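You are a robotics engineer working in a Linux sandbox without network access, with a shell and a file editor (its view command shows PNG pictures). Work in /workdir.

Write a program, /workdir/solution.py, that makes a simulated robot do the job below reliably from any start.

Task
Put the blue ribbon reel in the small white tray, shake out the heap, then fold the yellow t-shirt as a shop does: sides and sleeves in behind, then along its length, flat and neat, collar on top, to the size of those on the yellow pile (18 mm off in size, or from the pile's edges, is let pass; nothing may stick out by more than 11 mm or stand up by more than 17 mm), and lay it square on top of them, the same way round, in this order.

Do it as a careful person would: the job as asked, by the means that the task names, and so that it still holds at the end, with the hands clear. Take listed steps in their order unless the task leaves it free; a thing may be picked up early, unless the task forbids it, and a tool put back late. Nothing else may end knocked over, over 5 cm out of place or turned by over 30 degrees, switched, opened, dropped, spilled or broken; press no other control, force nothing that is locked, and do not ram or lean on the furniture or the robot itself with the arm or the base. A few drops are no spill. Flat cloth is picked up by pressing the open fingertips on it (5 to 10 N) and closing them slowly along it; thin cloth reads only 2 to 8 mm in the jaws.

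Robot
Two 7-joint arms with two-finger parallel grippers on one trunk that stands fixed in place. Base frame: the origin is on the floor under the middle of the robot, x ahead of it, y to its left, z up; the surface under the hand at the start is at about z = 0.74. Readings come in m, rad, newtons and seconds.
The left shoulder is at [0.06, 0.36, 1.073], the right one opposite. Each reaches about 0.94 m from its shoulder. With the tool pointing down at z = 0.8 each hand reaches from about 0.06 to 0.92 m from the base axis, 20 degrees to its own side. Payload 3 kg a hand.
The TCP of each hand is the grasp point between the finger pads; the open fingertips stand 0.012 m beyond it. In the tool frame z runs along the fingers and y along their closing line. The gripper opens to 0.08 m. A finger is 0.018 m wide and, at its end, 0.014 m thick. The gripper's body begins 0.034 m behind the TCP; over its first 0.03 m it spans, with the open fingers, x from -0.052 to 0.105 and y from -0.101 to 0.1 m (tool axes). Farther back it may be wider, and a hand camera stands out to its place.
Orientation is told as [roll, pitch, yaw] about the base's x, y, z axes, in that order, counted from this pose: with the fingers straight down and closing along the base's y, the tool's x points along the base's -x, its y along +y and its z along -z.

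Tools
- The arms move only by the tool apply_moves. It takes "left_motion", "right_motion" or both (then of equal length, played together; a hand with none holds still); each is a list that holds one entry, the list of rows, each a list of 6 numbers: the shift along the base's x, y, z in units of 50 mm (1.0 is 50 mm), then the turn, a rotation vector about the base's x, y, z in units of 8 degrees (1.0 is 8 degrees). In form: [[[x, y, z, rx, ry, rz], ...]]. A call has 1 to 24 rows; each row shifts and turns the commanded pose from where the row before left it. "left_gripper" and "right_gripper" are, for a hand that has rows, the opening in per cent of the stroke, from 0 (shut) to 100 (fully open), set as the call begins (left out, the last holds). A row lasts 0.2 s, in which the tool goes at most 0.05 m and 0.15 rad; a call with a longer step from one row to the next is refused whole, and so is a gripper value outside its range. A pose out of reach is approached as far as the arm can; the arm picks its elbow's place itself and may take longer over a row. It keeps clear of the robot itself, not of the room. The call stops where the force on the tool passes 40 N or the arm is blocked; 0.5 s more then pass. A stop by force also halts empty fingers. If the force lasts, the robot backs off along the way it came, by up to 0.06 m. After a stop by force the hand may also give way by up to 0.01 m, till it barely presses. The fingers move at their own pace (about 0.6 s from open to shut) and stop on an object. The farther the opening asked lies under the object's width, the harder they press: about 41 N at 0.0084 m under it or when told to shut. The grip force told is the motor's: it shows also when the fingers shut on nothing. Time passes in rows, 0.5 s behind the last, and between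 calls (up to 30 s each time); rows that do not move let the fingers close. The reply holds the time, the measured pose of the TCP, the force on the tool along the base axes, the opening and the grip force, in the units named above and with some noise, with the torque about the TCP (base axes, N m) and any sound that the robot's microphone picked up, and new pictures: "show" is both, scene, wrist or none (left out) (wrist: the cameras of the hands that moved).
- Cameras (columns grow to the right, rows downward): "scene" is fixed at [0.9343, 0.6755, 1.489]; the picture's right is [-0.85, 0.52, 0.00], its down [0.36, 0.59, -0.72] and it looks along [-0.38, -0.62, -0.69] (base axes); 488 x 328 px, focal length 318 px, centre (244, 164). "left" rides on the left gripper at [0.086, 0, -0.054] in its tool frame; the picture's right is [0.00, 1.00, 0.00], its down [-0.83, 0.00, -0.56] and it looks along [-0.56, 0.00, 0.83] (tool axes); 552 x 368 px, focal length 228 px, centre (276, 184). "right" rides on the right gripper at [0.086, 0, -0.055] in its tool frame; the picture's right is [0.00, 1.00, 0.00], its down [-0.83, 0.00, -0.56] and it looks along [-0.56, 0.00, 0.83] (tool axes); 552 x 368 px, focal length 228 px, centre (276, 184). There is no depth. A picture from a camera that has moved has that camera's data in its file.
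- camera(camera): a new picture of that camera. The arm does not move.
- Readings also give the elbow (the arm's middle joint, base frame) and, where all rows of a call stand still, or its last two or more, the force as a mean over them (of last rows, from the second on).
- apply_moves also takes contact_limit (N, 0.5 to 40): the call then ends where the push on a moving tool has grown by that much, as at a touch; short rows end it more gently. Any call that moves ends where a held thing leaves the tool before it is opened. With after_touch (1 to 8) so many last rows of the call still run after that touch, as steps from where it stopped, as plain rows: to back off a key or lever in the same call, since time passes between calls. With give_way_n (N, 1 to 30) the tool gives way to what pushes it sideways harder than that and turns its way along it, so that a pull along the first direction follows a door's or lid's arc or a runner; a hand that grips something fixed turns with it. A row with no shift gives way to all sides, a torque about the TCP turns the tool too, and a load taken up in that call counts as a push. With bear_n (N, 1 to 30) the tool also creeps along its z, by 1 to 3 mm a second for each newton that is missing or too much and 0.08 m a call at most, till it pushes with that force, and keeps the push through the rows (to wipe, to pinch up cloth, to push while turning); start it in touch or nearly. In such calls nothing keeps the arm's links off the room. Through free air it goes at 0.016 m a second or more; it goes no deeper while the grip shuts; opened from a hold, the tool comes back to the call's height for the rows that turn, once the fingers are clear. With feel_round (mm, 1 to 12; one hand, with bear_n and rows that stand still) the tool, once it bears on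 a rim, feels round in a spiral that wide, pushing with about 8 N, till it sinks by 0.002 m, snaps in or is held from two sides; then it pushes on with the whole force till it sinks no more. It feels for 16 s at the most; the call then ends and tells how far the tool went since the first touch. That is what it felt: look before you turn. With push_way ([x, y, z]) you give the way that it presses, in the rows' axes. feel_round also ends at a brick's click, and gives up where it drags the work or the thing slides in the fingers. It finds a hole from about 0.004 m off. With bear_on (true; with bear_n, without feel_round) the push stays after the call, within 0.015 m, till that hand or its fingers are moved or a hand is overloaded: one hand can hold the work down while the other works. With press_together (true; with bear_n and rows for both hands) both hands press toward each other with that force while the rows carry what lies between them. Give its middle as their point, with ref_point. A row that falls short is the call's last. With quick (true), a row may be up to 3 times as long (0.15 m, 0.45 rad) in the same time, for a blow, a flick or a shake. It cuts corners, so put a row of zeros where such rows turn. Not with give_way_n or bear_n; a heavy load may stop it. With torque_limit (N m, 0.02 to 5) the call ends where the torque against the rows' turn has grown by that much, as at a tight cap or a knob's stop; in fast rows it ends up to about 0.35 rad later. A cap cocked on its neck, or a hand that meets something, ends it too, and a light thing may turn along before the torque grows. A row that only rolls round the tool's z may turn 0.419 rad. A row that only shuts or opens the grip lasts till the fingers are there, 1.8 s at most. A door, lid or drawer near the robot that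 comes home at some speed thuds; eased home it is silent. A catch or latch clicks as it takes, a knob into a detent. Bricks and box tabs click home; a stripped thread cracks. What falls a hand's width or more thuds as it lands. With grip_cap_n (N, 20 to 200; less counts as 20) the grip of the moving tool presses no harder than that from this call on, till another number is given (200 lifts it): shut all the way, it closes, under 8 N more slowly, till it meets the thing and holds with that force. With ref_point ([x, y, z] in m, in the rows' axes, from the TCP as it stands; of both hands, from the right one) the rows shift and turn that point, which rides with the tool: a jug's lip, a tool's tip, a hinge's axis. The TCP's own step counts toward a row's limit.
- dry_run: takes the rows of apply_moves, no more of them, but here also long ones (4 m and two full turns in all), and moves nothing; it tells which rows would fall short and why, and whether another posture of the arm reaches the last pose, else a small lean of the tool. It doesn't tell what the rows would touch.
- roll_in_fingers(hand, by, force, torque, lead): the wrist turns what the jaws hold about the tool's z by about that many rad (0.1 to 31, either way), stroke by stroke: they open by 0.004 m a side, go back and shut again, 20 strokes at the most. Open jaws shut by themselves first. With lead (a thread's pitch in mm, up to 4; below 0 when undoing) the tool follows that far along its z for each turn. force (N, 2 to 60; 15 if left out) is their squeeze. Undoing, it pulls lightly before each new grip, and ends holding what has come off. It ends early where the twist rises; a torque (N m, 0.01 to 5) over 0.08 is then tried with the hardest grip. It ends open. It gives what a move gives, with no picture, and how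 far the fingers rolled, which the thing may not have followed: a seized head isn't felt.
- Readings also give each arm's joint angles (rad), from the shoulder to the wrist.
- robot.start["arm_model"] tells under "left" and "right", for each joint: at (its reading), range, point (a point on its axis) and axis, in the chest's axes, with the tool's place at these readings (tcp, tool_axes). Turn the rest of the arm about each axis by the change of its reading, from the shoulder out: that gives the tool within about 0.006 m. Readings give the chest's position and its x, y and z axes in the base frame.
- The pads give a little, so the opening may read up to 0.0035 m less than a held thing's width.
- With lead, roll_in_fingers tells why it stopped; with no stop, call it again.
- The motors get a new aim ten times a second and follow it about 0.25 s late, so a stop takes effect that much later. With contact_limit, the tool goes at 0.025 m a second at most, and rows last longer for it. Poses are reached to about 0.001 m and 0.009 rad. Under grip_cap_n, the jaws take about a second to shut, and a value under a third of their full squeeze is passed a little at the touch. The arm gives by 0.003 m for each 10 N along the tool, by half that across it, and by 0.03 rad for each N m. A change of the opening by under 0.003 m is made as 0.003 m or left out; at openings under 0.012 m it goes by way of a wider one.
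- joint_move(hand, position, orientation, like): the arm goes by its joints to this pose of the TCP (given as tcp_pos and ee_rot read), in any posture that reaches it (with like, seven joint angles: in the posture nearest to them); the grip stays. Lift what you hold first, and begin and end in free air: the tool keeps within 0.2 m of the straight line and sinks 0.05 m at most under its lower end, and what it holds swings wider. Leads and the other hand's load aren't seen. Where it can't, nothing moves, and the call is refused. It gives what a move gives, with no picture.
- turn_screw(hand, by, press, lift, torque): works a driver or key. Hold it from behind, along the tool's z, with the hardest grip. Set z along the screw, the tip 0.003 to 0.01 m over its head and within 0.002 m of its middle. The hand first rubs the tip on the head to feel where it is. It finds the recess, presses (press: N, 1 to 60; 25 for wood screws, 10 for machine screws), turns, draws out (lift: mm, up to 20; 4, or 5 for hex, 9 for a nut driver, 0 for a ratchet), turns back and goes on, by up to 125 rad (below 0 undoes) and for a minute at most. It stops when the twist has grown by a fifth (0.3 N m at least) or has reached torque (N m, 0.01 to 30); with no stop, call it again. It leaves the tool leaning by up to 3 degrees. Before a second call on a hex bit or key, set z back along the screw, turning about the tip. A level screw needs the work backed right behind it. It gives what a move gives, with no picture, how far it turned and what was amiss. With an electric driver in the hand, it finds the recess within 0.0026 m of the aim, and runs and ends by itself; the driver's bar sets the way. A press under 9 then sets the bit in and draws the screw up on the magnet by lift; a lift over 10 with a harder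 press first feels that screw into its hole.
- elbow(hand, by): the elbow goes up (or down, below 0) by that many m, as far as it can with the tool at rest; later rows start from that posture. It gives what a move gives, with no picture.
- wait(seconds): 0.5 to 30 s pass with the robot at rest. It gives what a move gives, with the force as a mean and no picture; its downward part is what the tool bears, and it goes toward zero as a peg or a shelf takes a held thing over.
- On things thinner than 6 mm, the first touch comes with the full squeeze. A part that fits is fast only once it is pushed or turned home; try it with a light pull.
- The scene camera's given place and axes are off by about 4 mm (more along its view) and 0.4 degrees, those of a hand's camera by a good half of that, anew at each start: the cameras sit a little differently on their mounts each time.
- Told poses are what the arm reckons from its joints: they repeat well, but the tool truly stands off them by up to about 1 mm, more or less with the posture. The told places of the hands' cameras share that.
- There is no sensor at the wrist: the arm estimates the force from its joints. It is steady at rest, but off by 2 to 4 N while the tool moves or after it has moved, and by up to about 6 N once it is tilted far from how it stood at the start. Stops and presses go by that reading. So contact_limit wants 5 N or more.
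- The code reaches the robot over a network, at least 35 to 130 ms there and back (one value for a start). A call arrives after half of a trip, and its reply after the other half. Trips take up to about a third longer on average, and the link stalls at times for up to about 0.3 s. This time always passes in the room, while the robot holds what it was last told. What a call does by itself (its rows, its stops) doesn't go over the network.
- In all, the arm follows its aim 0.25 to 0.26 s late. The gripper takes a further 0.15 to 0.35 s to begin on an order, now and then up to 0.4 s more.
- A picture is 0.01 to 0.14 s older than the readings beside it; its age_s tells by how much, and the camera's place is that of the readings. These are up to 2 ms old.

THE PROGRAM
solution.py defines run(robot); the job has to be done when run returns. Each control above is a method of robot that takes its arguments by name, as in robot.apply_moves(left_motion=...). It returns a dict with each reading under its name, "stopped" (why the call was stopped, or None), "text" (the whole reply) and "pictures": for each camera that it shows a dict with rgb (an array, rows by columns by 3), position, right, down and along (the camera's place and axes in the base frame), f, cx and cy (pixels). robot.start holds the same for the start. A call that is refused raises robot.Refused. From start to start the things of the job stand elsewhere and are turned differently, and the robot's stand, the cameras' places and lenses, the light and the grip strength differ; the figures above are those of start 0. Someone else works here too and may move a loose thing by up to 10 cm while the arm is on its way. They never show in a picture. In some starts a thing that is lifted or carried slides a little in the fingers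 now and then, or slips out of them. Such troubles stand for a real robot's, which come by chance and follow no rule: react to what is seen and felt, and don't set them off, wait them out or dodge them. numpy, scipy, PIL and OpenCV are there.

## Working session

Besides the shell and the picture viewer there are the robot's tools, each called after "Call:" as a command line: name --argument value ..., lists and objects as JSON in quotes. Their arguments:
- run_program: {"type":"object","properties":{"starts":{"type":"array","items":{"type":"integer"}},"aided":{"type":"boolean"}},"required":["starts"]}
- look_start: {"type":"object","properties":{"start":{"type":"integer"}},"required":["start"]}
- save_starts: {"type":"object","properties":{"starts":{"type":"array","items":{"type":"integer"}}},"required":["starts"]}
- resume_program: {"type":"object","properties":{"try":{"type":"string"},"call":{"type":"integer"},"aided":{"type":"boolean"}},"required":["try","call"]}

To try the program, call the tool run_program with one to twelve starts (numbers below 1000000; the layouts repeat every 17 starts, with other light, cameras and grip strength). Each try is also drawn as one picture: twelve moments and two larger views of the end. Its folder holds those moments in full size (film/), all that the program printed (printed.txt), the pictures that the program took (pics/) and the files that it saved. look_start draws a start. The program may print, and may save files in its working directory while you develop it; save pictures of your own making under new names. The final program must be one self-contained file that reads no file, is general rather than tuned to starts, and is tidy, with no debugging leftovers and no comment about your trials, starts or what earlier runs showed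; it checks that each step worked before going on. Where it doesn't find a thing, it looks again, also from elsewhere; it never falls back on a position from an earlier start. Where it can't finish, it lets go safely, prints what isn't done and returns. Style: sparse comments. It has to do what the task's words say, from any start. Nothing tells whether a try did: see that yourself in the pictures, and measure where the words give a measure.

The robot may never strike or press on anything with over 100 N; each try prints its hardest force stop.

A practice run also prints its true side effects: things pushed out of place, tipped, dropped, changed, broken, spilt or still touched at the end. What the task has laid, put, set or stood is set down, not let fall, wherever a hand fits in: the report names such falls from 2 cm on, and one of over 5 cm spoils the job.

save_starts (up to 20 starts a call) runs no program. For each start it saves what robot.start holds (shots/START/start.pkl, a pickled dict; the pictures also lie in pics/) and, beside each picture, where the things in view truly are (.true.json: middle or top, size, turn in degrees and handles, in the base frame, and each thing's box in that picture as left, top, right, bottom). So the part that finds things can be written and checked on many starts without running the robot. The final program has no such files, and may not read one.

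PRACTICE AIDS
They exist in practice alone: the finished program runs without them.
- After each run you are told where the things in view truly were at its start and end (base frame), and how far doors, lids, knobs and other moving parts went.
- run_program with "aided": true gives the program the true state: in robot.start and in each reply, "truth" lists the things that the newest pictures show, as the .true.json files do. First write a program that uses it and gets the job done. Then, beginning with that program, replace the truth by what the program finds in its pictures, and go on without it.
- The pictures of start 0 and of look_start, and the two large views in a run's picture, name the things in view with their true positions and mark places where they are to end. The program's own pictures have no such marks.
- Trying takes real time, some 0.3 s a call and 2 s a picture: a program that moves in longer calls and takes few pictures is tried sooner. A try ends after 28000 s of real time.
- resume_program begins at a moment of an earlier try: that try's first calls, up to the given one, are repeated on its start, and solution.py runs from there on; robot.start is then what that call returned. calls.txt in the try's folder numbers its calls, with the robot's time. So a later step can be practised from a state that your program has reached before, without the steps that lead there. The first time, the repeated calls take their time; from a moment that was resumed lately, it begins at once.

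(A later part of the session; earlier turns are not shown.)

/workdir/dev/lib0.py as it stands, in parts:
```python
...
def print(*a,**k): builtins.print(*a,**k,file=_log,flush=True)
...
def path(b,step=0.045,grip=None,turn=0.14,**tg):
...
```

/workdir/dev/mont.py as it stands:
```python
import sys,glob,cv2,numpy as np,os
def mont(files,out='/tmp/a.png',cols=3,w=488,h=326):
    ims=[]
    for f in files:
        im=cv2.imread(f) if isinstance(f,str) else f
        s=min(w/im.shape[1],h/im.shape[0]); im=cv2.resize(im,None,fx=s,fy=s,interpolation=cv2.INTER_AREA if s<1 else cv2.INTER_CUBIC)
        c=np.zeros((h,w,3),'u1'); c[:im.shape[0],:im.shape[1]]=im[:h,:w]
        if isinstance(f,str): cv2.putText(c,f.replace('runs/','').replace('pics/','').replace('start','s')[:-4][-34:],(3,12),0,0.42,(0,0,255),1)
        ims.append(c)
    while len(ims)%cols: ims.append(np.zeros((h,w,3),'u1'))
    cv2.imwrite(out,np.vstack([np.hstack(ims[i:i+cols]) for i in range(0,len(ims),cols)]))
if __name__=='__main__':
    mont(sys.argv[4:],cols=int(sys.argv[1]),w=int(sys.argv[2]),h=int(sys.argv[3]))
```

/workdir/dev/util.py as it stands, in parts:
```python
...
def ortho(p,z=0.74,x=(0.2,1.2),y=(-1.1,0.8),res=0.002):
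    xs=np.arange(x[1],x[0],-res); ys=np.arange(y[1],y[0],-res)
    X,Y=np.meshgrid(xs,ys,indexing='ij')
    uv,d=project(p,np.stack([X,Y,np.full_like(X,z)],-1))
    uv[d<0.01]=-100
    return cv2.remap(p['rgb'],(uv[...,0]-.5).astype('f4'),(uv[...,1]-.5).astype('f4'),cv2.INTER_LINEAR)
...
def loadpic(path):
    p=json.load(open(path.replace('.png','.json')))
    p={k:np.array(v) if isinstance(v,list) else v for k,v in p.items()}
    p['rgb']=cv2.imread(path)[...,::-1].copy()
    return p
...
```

Call:
run_program --starts '[0,1,2,3,8,9,10,11,12,14,15,16]' --aided true

```text
start 0: the program ran to its end; ended at 10 s after 58 calls; force stops 0; side effects: none; picture: runs/011_start0/film.png
truly, at the start (base frame, m): blue ribbon reel middle [0.455, 0.069, 0.8], turned -93.0 degrees; small white tray top [0.671, -0.472, 0.744], turned -53.0 degrees; yellow t-shirt middle [0.749, 0.419, 0.775], its own corners (two of the hem, then the upper outer ends) [[0.81, 0.44, 0.741], [0.756, 0.396, 0.741], [0.645, 0.437, 0.742], [0.727, 0.46, 0.741]], the middle of its top edge [0.734, 0.441, 0.817], 17% lying open; folded yellow t-shirt middle [0.521, 0.065, 0.779], turned -93.0 degrees; folded yellow t-shirt middle [0.527, 0.064, 0.758], turned -94.0 degrees; grey pile mat middle [0.525, 0.065, 0.744], turned -93.0 degrees; small white tray middle [0.671, -0.472, 0.75], turned -53.0 degrees
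truly, at the end (base frame, m): blue ribbon reel middle [0.455, 0.069, 0.8], turned -93.0 degrees; small white tray top [0.671, -0.472, 0.744], turned -53.0 degrees; yellow t-shirt middle [0.749, 0.419, 0.775], its own corners (two of the hem, then the upper outer ends) [[0.81, 0.44, 0.741], [0.756, 0.396, 0.741], [0.645, 0.437, 0.742], [0.727, 0.46, 0.741]], the middle of its top edge [0.734, 0.441, 0.817], 17% lying open; small white tray middle [0.671, -0.472, 0.75], turned -53.0 degrees; folded yellow t-shirt middle [0.521, 0.065, 0.779], turned -93.0 degrees; folded yellow t-shirt middle [0.527, 0.064, 0.758], turned -94.0 degrees; grey pile mat middle [0.525, 0.065, 0.744], turned -93.0 degrees

start 1: the program ran to its end; ended at 2 s after 3 calls; force stops 0; side effects: none; picture: runs/011_start1/film.png
truly, at the start (base frame, m): blue ribbon reel middle [0.514, 0.015, 0.8], turned -76.0 degrees; small white tray top [0.73, -0.496, 0.744], turned -74.0 degrees; yellow t-shirt middle [0.808, 0.372, 0.775], its own corners (two of the hem, then the upper outer ends) [[0.869, 0.394, 0.741], [0.816, 0.349, 0.741], [0.704, 0.387, 0.742], [0.785, 0.412, 0.741]], the middle of its top edge [0.793, 0.394, 0.817], 17% lying open; folded yellow t-shirt middle [0.578, 0.032, 0.779], turned -75.0 degrees; folded yellow t-shirt middle [0.586, 0.041, 0.758], turned -76.0 degrees; grey pile mat middle [0.582, 0.033, 0.744], turned -76.0 degrees
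truly, at the end (base frame, m): blue ribbon reel middle [0.514, 0.015, 0.8], turned -76.0 degrees; small white tray top [0.73, -0.496, 0.744], turned -74.0 degrees; yellow t-shirt middle [0.808, 0.372, 0.775], its own corners (two of the hem, then the upper outer ends) [[0.869, 0.394, 0.741], [0.816, 0.349, 0.741], [0.704, 0.387, 0.742], [0.785, 0.412, 0.741]], the middle of its top edge [0.793, 0.394, 0.817], 17% lying open

start 2: the program ran to its end; ended at 3 s after 3 calls; force stops 0; side effects: none; picture: runs/011_start2/film.png
truly, at the start (base frame, m): blue ribbon reel middle [0.41, 0.139, 0.8], turned -88.0 degrees; small white tray top [0.651, -0.435, 0.744], turned -114.0 degrees; yellow t-shirt middle [0.602, 0.465, 0.775], its own corners (two of the hem, then the upper outer ends) [[0.661, 0.49, 0.741], [0.611, 0.443, 0.741], [0.497, 0.475, 0.742], [0.577, 0.504, 0.741]], the middle of its top edge [0.586, 0.486, 0.817], 17% lying open; folded yellow t-shirt middle [0.476, 0.141, 0.779], turned -87.0 degrees; folded yellow t-shirt middle [0.485, 0.145, 0.758], turned -89.0 degrees; grey pile mat middle [0.48, 0.142, 0.744], turned -88.0 degrees
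truly, at the end (base frame, m): blue ribbon reel middle [0.41, 0.139, 0.8], turned -88.0 degrees; small white tray top [0.651, -0.435, 0.744], turned -114.0 degrees; yellow t-shirt middle [0.602, 0.465, 0.775], its own corners (two of the hem, then the upper outer ends) [[0.661, 0.49, 0.741], [0.611, 0.443, 0.741], [0.497, 0.475, 0.742], [0.577, 0.504, 0.741]], the middle of its top edge [0.586, 0.486, 0.817], 17% lying open

start 3: the program ran to its end; ended at 3 s after 3 calls; force stops 0; side effects: none; picture: runs/011_start3/film.png
truly, at the start (base frame, m): blue ribbon reel middle [0.402, -0.228, 0.8], turned -72.0 degrees; small white tray top [0.639, -0.71, 0.744], turned -63.0 degrees; yellow t-shirt middle [0.707, 0.171, 0.775], its own corners (two of the hem, then the upper outer ends) [[0.768, 0.194, 0.741], [0.715, 0.148, 0.741], [0.603, 0.185, 0.742], [0.684, 0.211, 0.741]], the middle of its top edge [0.692, 0.193, 0.817], 17% lying open; folded yellow t-shirt middle [0.465, -0.207, 0.779], turned -71.0 degrees; folded yellow t-shirt middle [0.472, -0.199, 0.758], turned -73.0 degrees; grey pile mat middle [0.468, -0.206, 0.744], turned -72.0 degrees; small white tray middle [0.639, -0.71, 0.75], turned -63.0 degrees
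truly, at the end (base frame, m): blue ribbon reel middle [0.402, -0.228, 0.8], turned -72.0 degrees; small white tray top [0.639, -0.71, 0.744], turned -63.0 degrees; yellow t-shirt middle [0.707, 0.171, 0.775], its own corners (two of the hem, then the upper outer ends) [[0.768, 0.194, 0.741], [0.715, 0.148, 0.741], [0.603, 0.185, 0.742], [0.684, 0.211, 0.741]], the middle of its top edge [0.692, 0.193, 0.817], 17% lying open; folded yellow t-shirt middle [0.465, -0.207, 0.779], turned -71.0 degrees

start 8: the program ran to its end; ended at 2 s after 3 calls; force stops 0; side effects: none; picture: runs/011_start8/film.png
truly, at the start (base frame, m): blue ribbon reel middle [0.399, 0.192, 0.8], turned -99.0 degrees; small white tray top [0.64, -0.453, 0.744], turned -75.0 degrees; yellow t-shirt middle [0.701, 0.466, 0.775], its own corners (two of the hem, then the upper outer ends) [[0.761, 0.49, 0.741], [0.71, 0.444, 0.741], [0.597, 0.479, 0.742], [0.677, 0.506, 0.741]], the middle of its top edge [0.685, 0.487, 0.817], 17% lying open; folded yellow t-shirt middle [0.465, 0.182, 0.779], turned -98.0 degrees; folded yellow t-shirt middle [0.471, 0.176, 0.758], turned -100.0 degrees; grey pile mat middle [0.469, 0.182, 0.744], turned -99.0 degrees
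truly, at the end (base frame, m): blue ribbon reel middle [0.399, 0.192, 0.8], turned -99.0 degrees; small white tray top [0.64, -0.453, 0.744], turned -75.0 degrees; yellow t-shirt middle [0.701, 0.466, 0.775], its own corners (two of the hem, then the upper outer ends) [[0.761, 0.49, 0.741], [0.71, 0.444, 0.741], [0.597, 0.479, 0.742], [0.677, 0.506, 0.741]], the middle of its top edge [0.685, 0.487, 0.817], 17% lying open

start 9: the program ran to its end; ended at 2 s after 3 calls; force stops 0; side effects: none; picture: runs/011_start9/film.png
truly, at the start (base frame, m): blue ribbon reel middle [0.393, 0.111, 0.8], turned -94.0 degrees; small white tray top [0.628, -0.473, 0.744], turned -113.0 degrees; yellow t-shirt middle [0.504, -0.203, 0.776], its own corners (two of the hem, then the upper outer ends) [[0.431, -0.199, 0.743], [0.516, -0.181, 0.76], [0.52, -0.304, 0.741], [0.45, -0.126, 0.741]], the middle of its top edge [0.597, -0.251, 0.742], 17% lying open; folded yellow t-shirt middle [0.459, 0.105, 0.779], turned -94.0 degrees; grey pile mat middle [0.463, 0.105, 0.744], turned -94.0 degrees; small white tray middle [0.628, -0.473, 0.75], turned -113.0 degrees; blue linen napkin middle [0.627, -0.76, 0.76], its own corners [[0.615, -0.762, 0.741], [0.555, -0.816, 0.741], [0.644, -0.792, 0.787], [0.743, -0.737, 0.741]], 16% lying open
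truly, at the end (base frame, m): blue ribbon reel middle [0.393, 0.111, 0.8], turned -94.0 degrees; small white tray top [0.628, -0.473, 0.744], turned -113.0 degrees; yellow t-shirt middle [0.504, -0.203, 0.776], its own corners (two of the hem, then the upper outer ends) [[0.431, -0.199, 0.743], [0.516, -0.181, 0.76], [0.52, -0.304, 0.741], [0.45, -0.126, 0.741]], the middle of its top edge [0.597, -0.251, 0.742], 17% lying open

start 10: the program ran to its end; ended at 3 s after 3 calls; force stops 0; side effects: none; picture: runs/011_start10/film.png
truly, at the start (base frame, m): blue ribbon reel middle [0.557, 0.052, 0.8], turned -113.0 degrees; small white tray top [0.715, -0.567, 0.744], turned -56.0 degrees; yellow t-shirt middle [0.794, 0.329, 0.775], its own corners (two of the hem, then the upper outer ends) [[0.854, 0.355, 0.741], [0.804, 0.307, 0.741], [0.69, 0.338, 0.742], [0.769, 0.368, 0.741]], the middle of its top edge [0.778, 0.35, 0.817], 17% lying open; folded yellow t-shirt middle [0.618, 0.026, 0.779], turned -112.0 degrees; folded yellow t-shirt middle [0.624, 0.027, 0.758], turned -114.0 degrees; grey pile mat middle [0.621, 0.025, 0.744], turned -113.0 degrees
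truly, at the end (base frame, m): blue ribbon reel middle [0.557, 0.052, 0.8], turned -113.0 degrees; small white tray top [0.715, -0.567, 0.744], turned -56.0 degrees; yellow t-shirt middle [0.794, 0.329, 0.775], its own corners (two of the hem, then the upper outer ends) [[0.854, 0.355, 0.741], [0.804, 0.307, 0.741], [0.69, 0.338, 0.742], [0.769, 0.368, 0.741]], the middle of its top edge [0.778, 0.35, 0.817], 17% lying open

start 11: the program ran to its end; ended at 2 s after 3 calls; force stops 0; side effects: none; picture: runs/011_start11/film.png
truly, at the start (base frame, m): blue ribbon reel middle [0.542, 0.105, 0.8], turned -100.0 degrees; small white tray top [0.741, -0.538, 0.744], turned -85.0 degrees; yellow t-shirt middle [0.794, 0.368, 0.775], its own corners (two of the hem, then the upper outer ends) [[0.854, 0.395, 0.741], [0.804, 0.346, 0.741], [0.69, 0.376, 0.742], [0.769, 0.406, 0.741]], the middle of its top edge [0.778, 0.388, 0.817], 17% lying open; folded yellow t-shirt middle [0.607, 0.093, 0.779], turned -99.0 degrees; folded yellow t-shirt middle [0.613, 0.086, 0.758], turned -100.0 degrees; grey pile mat middle [0.611, 0.093, 0.744], turned -100.0 degrees
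truly, at the end (base frame, m): blue ribbon reel middle [0.542, 0.105, 0.8], turned -100.0 degrees; small white tray top [0.741, -0.538, 0.744], turned -85.0 degrees; yellow t-shirt middle [0.794, 0.368, 0.775], its own corners (two of the hem, then the upper outer ends) [[0.854, 0.395, 0.741], [0.804, 0.346, 0.741], [0.69, 0.376, 0.742], [0.769, 0.406, 0.741]], the middle of its top edge [0.778, 0.388, 0.817], 17% lying open

start 12: the program ran to its end; ended at 3 s after 3 calls; force stops 0; side effects: none; picture: runs/011_start12/film.png
truly, at the start (base frame, m): blue ribbon reel middle [0.543, 0.075, 0.8], turned -71.0 degrees; small white tray top [0.768, -0.56, 0.744], turned -106.0 degrees; yellow t-shirt middle [0.654, -0.253, 0.776], its own corners (two of the hem, then the upper outer ends) [[0.581, -0.249, 0.743], [0.666, -0.231, 0.76], [0.67, -0.354, 0.741], [0.6, -0.176, 0.741]], the middle of its top edge [0.747, -0.3, 0.742], 17% lying open; folded yellow t-shirt middle [0.606, 0.095, 0.779], turned -71.0 degrees; folded yellow t-shirt middle [0.613, 0.103, 0.758], turned -72.0 degrees; grey pile mat middle [0.61, 0.097, 0.744], turned -71.0 degrees
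truly, at the end (base frame, m): blue ribbon reel middle [0.543, 0.075, 0.8], turned -71.0 degrees; small white tray top [0.768, -0.56, 0.744], turned -106.0 degrees; yellow t-shirt middle [0.654, -0.253, 0.776], its own corners (two of the hem, then the upper outer ends) [[0.581, -0.249, 0.743], [0.666, -0.231, 0.76], [0.67, -0.354, 0.741], [0.6, -0.176, 0.741]], the middle of its top edge [0.747, -0.3, 0.742], 17% lying open

start 14: the program ran to its end; ended at 2 s after 3 calls; force stops 0; side effects: none; picture: runs/011_start14/film.png
truly, at the start (base frame, m): blue ribbon reel middle [0.478, 0.109, 0.8], turned -105.0 degrees; small white tray top [0.676, -0.526, 0.744], turned -86.0 degrees; yellow t-shirt middle [0.734, 0.428, 0.775], its own corners (two of the hem, then the upper outer ends) [[0.794, 0.453, 0.741], [0.742, 0.406, 0.741], [0.63, 0.441, 0.742], [0.71, 0.468, 0.741]], the middle of its top edge [0.718, 0.45, 0.817], 17% lying open; folded yellow t-shirt middle [0.542, 0.092, 0.779], turned -104.0 degrees; folded yellow t-shirt middle [0.548, 0.087, 0.758], turned -105.0 degrees; grey pile mat middle [0.546, 0.091, 0.744], turned -105.0 degrees
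truly, at the end (base frame, m): blue ribbon reel middle [0.478, 0.109, 0.8], turned -105.0 degrees; small white tray top [0.676, -0.526, 0.744], turned -86.0 degrees; yellow t-shirt middle [0.734, 0.428, 0.775], its own corners (two of the hem, then the upper outer ends) [[0.794, 0.453, 0.741], [0.742, 0.406, 0.741], [0.63, 0.441, 0.742], [0.71, 0.468, 0.741]], the middle of its top edge [0.718, 0.45, 0.817], 17% lying open

start 15: the program ran to its end; ended at 2 s after 3 calls; force stops 0; side effects: none; picture: runs/011_start15/film.png
truly, at the start (base frame, m): blue ribbon reel middle [0.511, -0.152, 0.8], turned -91.0 degrees; small white tray top [0.725, -0.792, 0.744], turned -70.0 degrees; yellow t-shirt middle [0.806, 0.17, 0.775], its own corners (two of the hem, then the upper outer ends) [[0.865, 0.197, 0.741], [0.816, 0.148, 0.741], [0.702, 0.177, 0.742], [0.78, 0.208, 0.741]], the middle of its top edge [0.789, 0.19, 0.817], 17% lying open; folded yellow t-shirt middle [0.577, -0.153, 0.779], turned -90.0 degrees; folded yellow t-shirt middle [0.583, -0.151, 0.758], turned -91.0 degrees; grey pile mat middle [0.581, -0.152, 0.744], turned -91.0 degrees
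truly, at the end (base frame, m): blue ribbon reel middle [0.511, -0.152, 0.8], turned -91.0 degrees; small white tray top [0.725, -0.792, 0.744], turned -70.0 degrees; yellow t-shirt middle [0.806, 0.17, 0.775], its own corners (two of the hem, then the upper outer ends) [[0.865, 0.197, 0.741], [0.816, 0.148, 0.741], [0.702, 0.177, 0.742], [0.78, 0.208, 0.741]], the middle of its top edge [0.789, 0.19, 0.817], 17% lying open

start 16: the program ran to its end; ended at 2 s after 3 calls; force stops 0; side effects: none; picture: runs/011_start16/film.png
truly, at the start (base frame, m): blue ribbon reel middle [0.537, -0.034, 0.8], turned -64.0 degrees; small white tray top [0.728, -0.524, 0.744], turned -120.0 degrees; yellow t-shirt middle [0.8, 0.366, 0.775], its own corners (two of the hem, then the upper outer ends) [[0.861, 0.388, 0.741], [0.808, 0.343, 0.741], [0.697, 0.382, 0.742], [0.778, 0.406, 0.741]], the middle of its top edge [0.785, 0.388, 0.817], 17% lying open; folded yellow t-shirt middle [0.596, -0.005, 0.779], turned -63.0 degrees; folded yellow t-shirt middle [0.602, -0.001, 0.758], turned -65.0 degrees; grey pile mat middle [0.599, -0.003, 0.744], turned -64.0 degrees
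truly, at the end (base frame, m): blue ribbon reel middle [0.537, -0.034, 0.8], turned -64.0 degrees; small white tray top [0.728, -0.524, 0.744], turned -120.0 degrees; yellow t-shirt middle [0.8, 0.366, 0.775], its own corners (two of the hem, then the upper outer ends) [[0.861, 0.388, 0.741], [0.808, 0.343, 0.741], [0.697, 0.382, 0.742], [0.778, 0.406, 0.741]], the middle of its top edge [0.785, 0.388, 0.817], 17% lying open
```

```bash
cd /workdir; cut -c1-420 runs/011_start0/log.txt; ls runs/011_start1/pics; python3 dev/mont.py 4 470 313 runs/011_start{0,1,3,8,9,10,12,15}/pics/00[1-9]*.png
```

```text
 | t=1.6 | l [0.4504, 0.2804, 1.2199] rot [ 0. 10.  0.] F [-0.2, 0.7, -0.1] gap 0.0800 | r [0.4503, -0.2798, 1.2197] rot [ 0. 10.  0.] F [0.9, -0.2, 1.1] gap 0.0800
 | t=5.0 | l [0.4502, 0.4495, 1.1001] rot [ -0.   0. -90.] F [0.2, -0.5, 0.5] gap 0.0800 | r [0.4991, -0.3004, 0.9998] rot [-0.  0. 90.] F [0.6, -0.5, -0.6] gap 0.0800
90 0.755 -0.45 {'stopped': None, 'right hand would fall short': "row 14 (row 14: the arm would meet the robot's body; short by 0.02 m and 0.0 rad; no clear posture reaches the last pose from here; it does with the tool turned by [0.192, 0.192, 0.0] rad about the base axes)", 'truth': [{'name': 'blue ribbon reel', 'centre': [0.455, 0.069, 0.8], 'size': [0.05, 0.05, 0.022], 'yaw': -93.0, 'tilt': 0, 'foot_top_z': [0.789
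90 0.755 -0.35  right hand would fall short: row 11, 12, 13, 14 (row 11: joint 4, 6 at its end (1 is at the shoulder); short by 0.012 m and 0.0 rad; no clear posture reaches the last pose from here)
90 0.755 -0.25  right hand would fall short: row 14 (row 14: the arm would meet the robot's body; short by 0.018 m and 0.0 rad; no clear posture reaches the last pose from here; it does with the tool turned by [-0.192, 0.192, 0.0] rad about the base axes)
90 0.755 -0.15  right hand would fall short: row 14 (row 14: the arm would meet the robot's body; short by 0.018 m and 0.0 rad; no clear posture reaches the last pose from here; it does with the tool turned by [-0.192, 0.192, 0.0] rad about the base axes)
90 0.755 -0.05  right hand would fall short: row 14 (row 14: the arm would meet the robot's body; short by 0.018 m and 0.0 rad; no clear posture reaches the last pose from here; it does with the tool turned by [-0.192, 0.192, 0.0] rad about the base axes)
90 0.755 0.1  right hand would fall short: row 14 (row 14: the arm would meet the robot's body; short by 0.018 m and 0.0 rad; no clear posture reaches the last pose from here; it does with the tool turned by [-0.192, 0.192, 0.0] rad about the base axes)
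90 1.0 -0.45  right hand would fall short: row 12, 13, 14 (row 12: joint 2, 4 at its end (1 is at the shoulder); short by 0.01 m and 0.0 rad; no clear posture reaches the last pose from here; it does with the tool turned by [0.0, 0.524, 0.0] rad about the base axes)
90 1.0 -0.35  right hand would fall short: row 11, 12, 13, 14 (row 11: the arm would meet the robot's body; short by 0.02 m and 0.0 rad; no clear posture reaches the last pose from here; it does with the tool turned by [0.0, 0.524, 0.0] rad about the base axes)
90 1.0 -0.25  right hand would fall short: row 13, 14 (row 13: joint 2, 4 at its end (1 is at the shoulder); short by 0.017 m and 0.0 rad; no clear posture reaches the last pose from here; it does with the tool turned by [-0.192, 0.192, 0.0] rad about the base axes)
90 1.0 -0.15  every row is in reach
90 1.0 -0.05  every row is in reach
90 1.0 0.1  every row is in reach
90 1.25 -0.45  every row is in reach
90 1.25 -0.35  every row is in reach
90 1.25 -0.25  every row is in reach
90 1.25 -0.15  every row is in reach
90 1.25 -0.05  every row is in reach
90 1.25 0.1  every row is in reach
45 0.755 -0.45 {'stopped': None, 'right hand would fall short': 'row 12, 13, 14 (row 12: joint 4, 6 at its end (1 is at the shoulder); short by 0.011 m and 0.0 rad; no clear posture reaches the last pose from here; it does with the tool turned by [0.0, 0.524, 0.0] rad about the base axes)', 'truth': [{'name': 'blue ribbon reel', 'centre': [0.455, 0.069, 0.8], 'size': [0.05, 0.05, 0.022], 'yaw': -93.0, 'tilt': 0, 'foo
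45 0.755 -0.35  right hand would fall short: row 14 (row 14: the arm would meet the robot's body; short by 0.023 m and 0.0 rad; no clear posture reaches the last pose from here; it does with the tool turned by [0.0, 0.524, 0.0] rad about the base axes)
45 0.755 -0.25  right hand would fall short: row 13, 14 (row 13: joint 4, 6 at its end (1 is at the shoulder); short by 0.02 m and 0.0 rad; no clear posture reaches the last pose from here; it does with the tool turned by [0.0, 0.524, 0.0] rad about the base axes)
45 0.755 -0.15  right hand would fall short: row 14 (row 14: the arm would meet the robot's body; short by 0.008 m and 0.0 rad; no clear posture reaches the last pose from here; it does with the tool turned by [0.0, 0.262, 0.0] rad about the base axes)
45 0.755 -0.05  right hand would fall short: row 14 (row 14: the arm would meet the robot's body; short by 0.008 m and 0.0 rad; no clear posture reaches the last pose from here; it does with the tool turned by [0.0, 0.262, 0.0] rad about the base axes)
45 0.755 0.1  right hand would fall short: row 14 (row 14: the arm would meet the robot's body; short by 0.008 m and 0.0 rad; no clear posture reaches the last pose from here; it does with the tool turned by [0.0, 0.262, 0.0] rad about the base axes)
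45 1.0 -0.45  right hand would fall short: row 12, 13, 14 (row 12: joint 2, 4 at its end (1 is at the shoulder); short by 0.009 m and 0.0 rad; no clear posture reaches the last pose from here; it does with the tool turned by [0.0, 0.524, 0.0] rad about the base axes)
45 1.0 -0.35  right hand would fall short: row 11, 12, 13, 14 (row 11: the arm would meet the robot's body; short by 0.019 m and 0.0 rad; no clear posture reaches the last pose from here; it does with the tool turned by [-0.367, 0.367, 0.0] rad about the base axes)
45 1.0 -0.25  right hand would fall short: row 13, 14 (row 13: joint 2, 4 at its end (1 is at the shoulder); short by 0.017 m and 0.0 rad; no clear posture reaches the last pose from here; it does with the tool turned by [-0.192, 0.192, 0.0] rad about the base axes)
45 1.0 -0.15  every row is in reach
45 1.0 -0.05  every row is in reach
45 1.0 0.1  every row is in reach
45 1.25 -0.45  every row is in reach
45 1.25 -0.35  every row is in reach
45 1.25 -0.25  every row is in reach
45 1.25 -0.15  every row is in reach
45 1.25 -0.05  every row is in reach
45 1.25 0.1  every row is in reach
135 0.755 -0.45 {'stopped': None, 'right hand would fall short': "row 14 (row 14: the arm would meet the robot's body; short by 0.008 m and 0.0 rad; no clear posture reaches the last pose from here; it does with the tool turned by [-0.262, 0.0, 0.0] rad about the base axes)", 'truth': [{'name': 'blue ribbon reel', 'centre': [0.455, 0.069, 0.8], 'size': [0.05, 0.05, 0.022], 'yaw': -93.0, 'tilt': 0, 'foot_top_z': [0.78
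135 0.755 -0.35  right hand would fall short: row 13, 14 (row 13: the arm would meet the robot's body; short by 0.009 m and 0.0 rad; no clear posture reaches the last pose from here; it does with the tool turned by [0.0, 0.524, 0.0] rad about the base axes)
135 0.755 -0.25  right hand would fall short: row 13, 14 (row 13: joint 4, 6 at its end (1 is at the shoulder); short by 0.021 m and 0.0 rad; no clear posture reaches the last pose from here; it does with the tool turned by [-0.367, 0.367, 0.0] rad about the base axes)
135 0.755 -0.15  right hand would fall short: row 14 (row 14: the arm would meet the robot's body; short by 0.008 m and 0.0 rad; no clear posture reaches the last pose from here; it does with the tool turned by [-0.262, 0.0, 0.0] rad about the base axes)
135 0.755 -0.05  right hand would fall short: row 14 (row 14: the arm would meet the robot's body; short by 0.008 m and 0.0 rad; no clear posture reaches the last pose from here; it does with the tool turned by [-0.262, 0.0, 0.0] rad about the base axes)
135 0.755 0.1  right hand would fall short: row 14 (row 14: the arm would meet the robot's body; short by 0.008 m and 0.0 rad; no clear posture reaches the last pose from here; it does with the tool turned by [-0.262, 0.0, 0.0] rad about the base axes)
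135 1.0 -0.45  right hand would fall short: row 12, 13, 14 (row 12: joint 2, 4 at its end (1 is at the shoulder); short by 0.01 m and 0.0 rad; no clear posture reaches the last pose from here; it does with the tool turned by [0.0, 0.262, 0.0] rad about the base axes)
135 1.0 -0.35  right hand would fall short: row 11, 12, 13, 14 (row 11: the arm would meet the robot's body; short by 0.019 m and 0.0 rad; no clear posture reaches the last pose from here; it does with the tool turned by [0.0, 0.524, 0.0] rad about the base axes)
135 1.0 -0.25  right hand would fall short: row 13, 14 (row 13: joint 2, 4 at its end (1 is at the shoulder); short by 0.018 m and 0.0 rad; no clear posture reaches the last pose from here; it does with the tool turned by [-0.192, 0.192, 0.0] rad about the base axes)
135 1.0 -0.15  every row is in reach
135 1.0 -0.05  every row is in reach
135 1.0 0.1  every row is in reach
135 1.25 -0.45  every row is in reach
135 1.25 -0.35  every row is in reach
135 1.25 -0.25  every row is in reach
135 1.25 -0.15  every row is in reach
135 1.25 -0.05  every row is in reach
135 1.25 0.1  every row is in reach
000_left.json
000_left.png
000_right.json
000_right.png
000_scene.json
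000_scene.png
002_left.json
002_left.png
003_right.json
003_right.png
```

View /tmp/a.png

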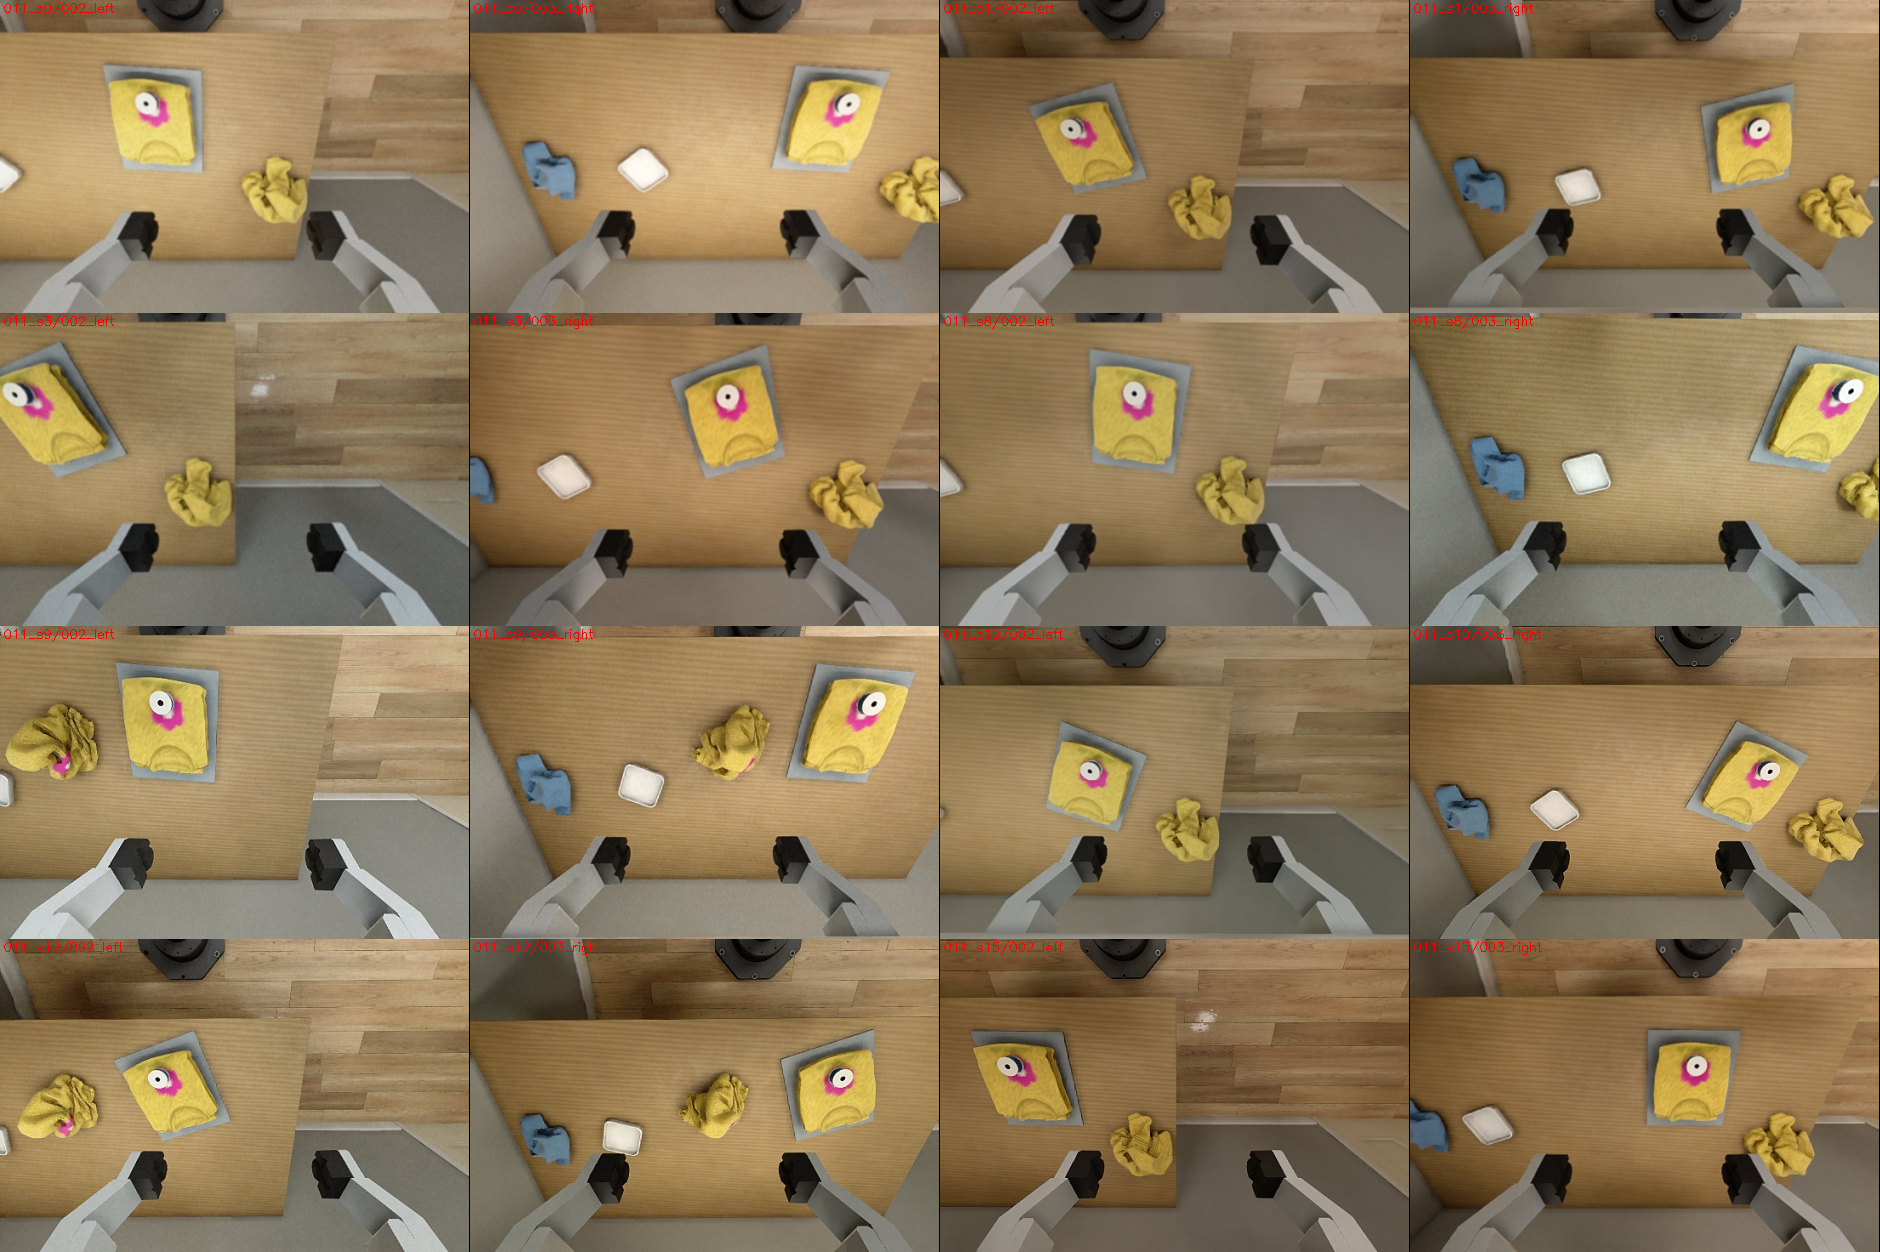

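```bash
cd /workdir; cat > /tmp/prof.py <<'E'
import sys,glob; sys.path.insert(0,'/workdir/dev')
from util import *
import matplotlib
E
python3 -c "import matplotlib" ; cat > /tmp/prof.py <<'E'
import sys,glob; sys.path.insert(0,'/workdir/dev')
from util import *
from mont import mont
ims=[]
for s in (0,1,2,3,8,9,10,11,12,14,15,16):
    p=loadpic(f'runs/011_start{s}/pics/002_left.png'); print(s,p['f'],p['cx'],p['cy'],p['position'],p['along'],p['rgb'].shape)
    o=ortho(p,0.74,(0.1,1.2),(-0.4,0.9),0.003).astype('f4')
    l=np.log(cv2.GaussianBlur(o,(0,0),1)+4)
    gb=l[...,1]-l[...,2]; gr=l[...,1]-l[...,0]
    v=np.dstack([np.clip(gb*300,0,255),np.clip((gr+0.5)*400,0,255),np.clip((l[...,1]-3.5)*120,0,255)]).astype('u1')
    ims.append(v)
mont(ims,cols=4,w=433,h=367)
E
python3 /tmp/prof.py
```

```text
0 227.6 276.0 184.0 [0.3751 0.2803 1.289 ] [ 0.4144  0.0039 -0.9101] (368, 552, 3)
1 227.6 276.0 184.0 [0.3735 0.2779 1.2894] [ 4.139e-01  8.000e-04 -9.103e-01] (368, 552, 3)
2 227.6 276.0 184.0 [0.3746 0.2806 1.2894] [ 0.4109 -0.0016 -0.9118] (368, 552, 3)
3 227.6 276.0 184.0 [0.3748 0.2798 1.2896] [ 0.4106 -0.0032 -0.9118] (368, 552, 3)
8 227.6 276.0 184.0 [0.3752 0.2797 1.289 ] [ 0.4133  0.0042 -0.9106] (368, 552, 3)
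9 227.6 276.0 184.0 [0.3755 0.2811 1.29  ] [ 0.4113 -0.0026 -0.9115] (368, 552, 3)
10 227.6 276.0 184.0 [0.3752 0.2793 1.2893] [ 0.4092  0.002  -0.9125] (368, 552, 3)
11 227.6 276.0 184.0 [0.3744 0.28   1.2879] [ 0.4123 -0.0025 -0.9111] (368, 552, 3)
12 227.6 276.0 184.0 [0.3747 0.2788 1.2896] [ 4.104e-01 -8.000e-04 -9.119e-01] (368, 552, 3)
14 227.6 276.0 184.0 [0.3756 0.2795 1.2889] [ 0.4134  0.0016 -0.9105] (368, 552, 3)
15 227.6 276.0 184.0 [0.3737 0.2804 1.2883] [ 0.4122 -0.0075 -0.911 ] (368, 552, 3)
16 227.6 276.0 184.0 [0.3752 0.2793 1.2891] [ 0.411  -0.0015 -0.9116] (368, 552, 3)Traceback (most recent call last):
  File "<string>", line 1, in <module>
    import matplotlib
ModuleNotFoundError: No module named 'matplotlib'
```

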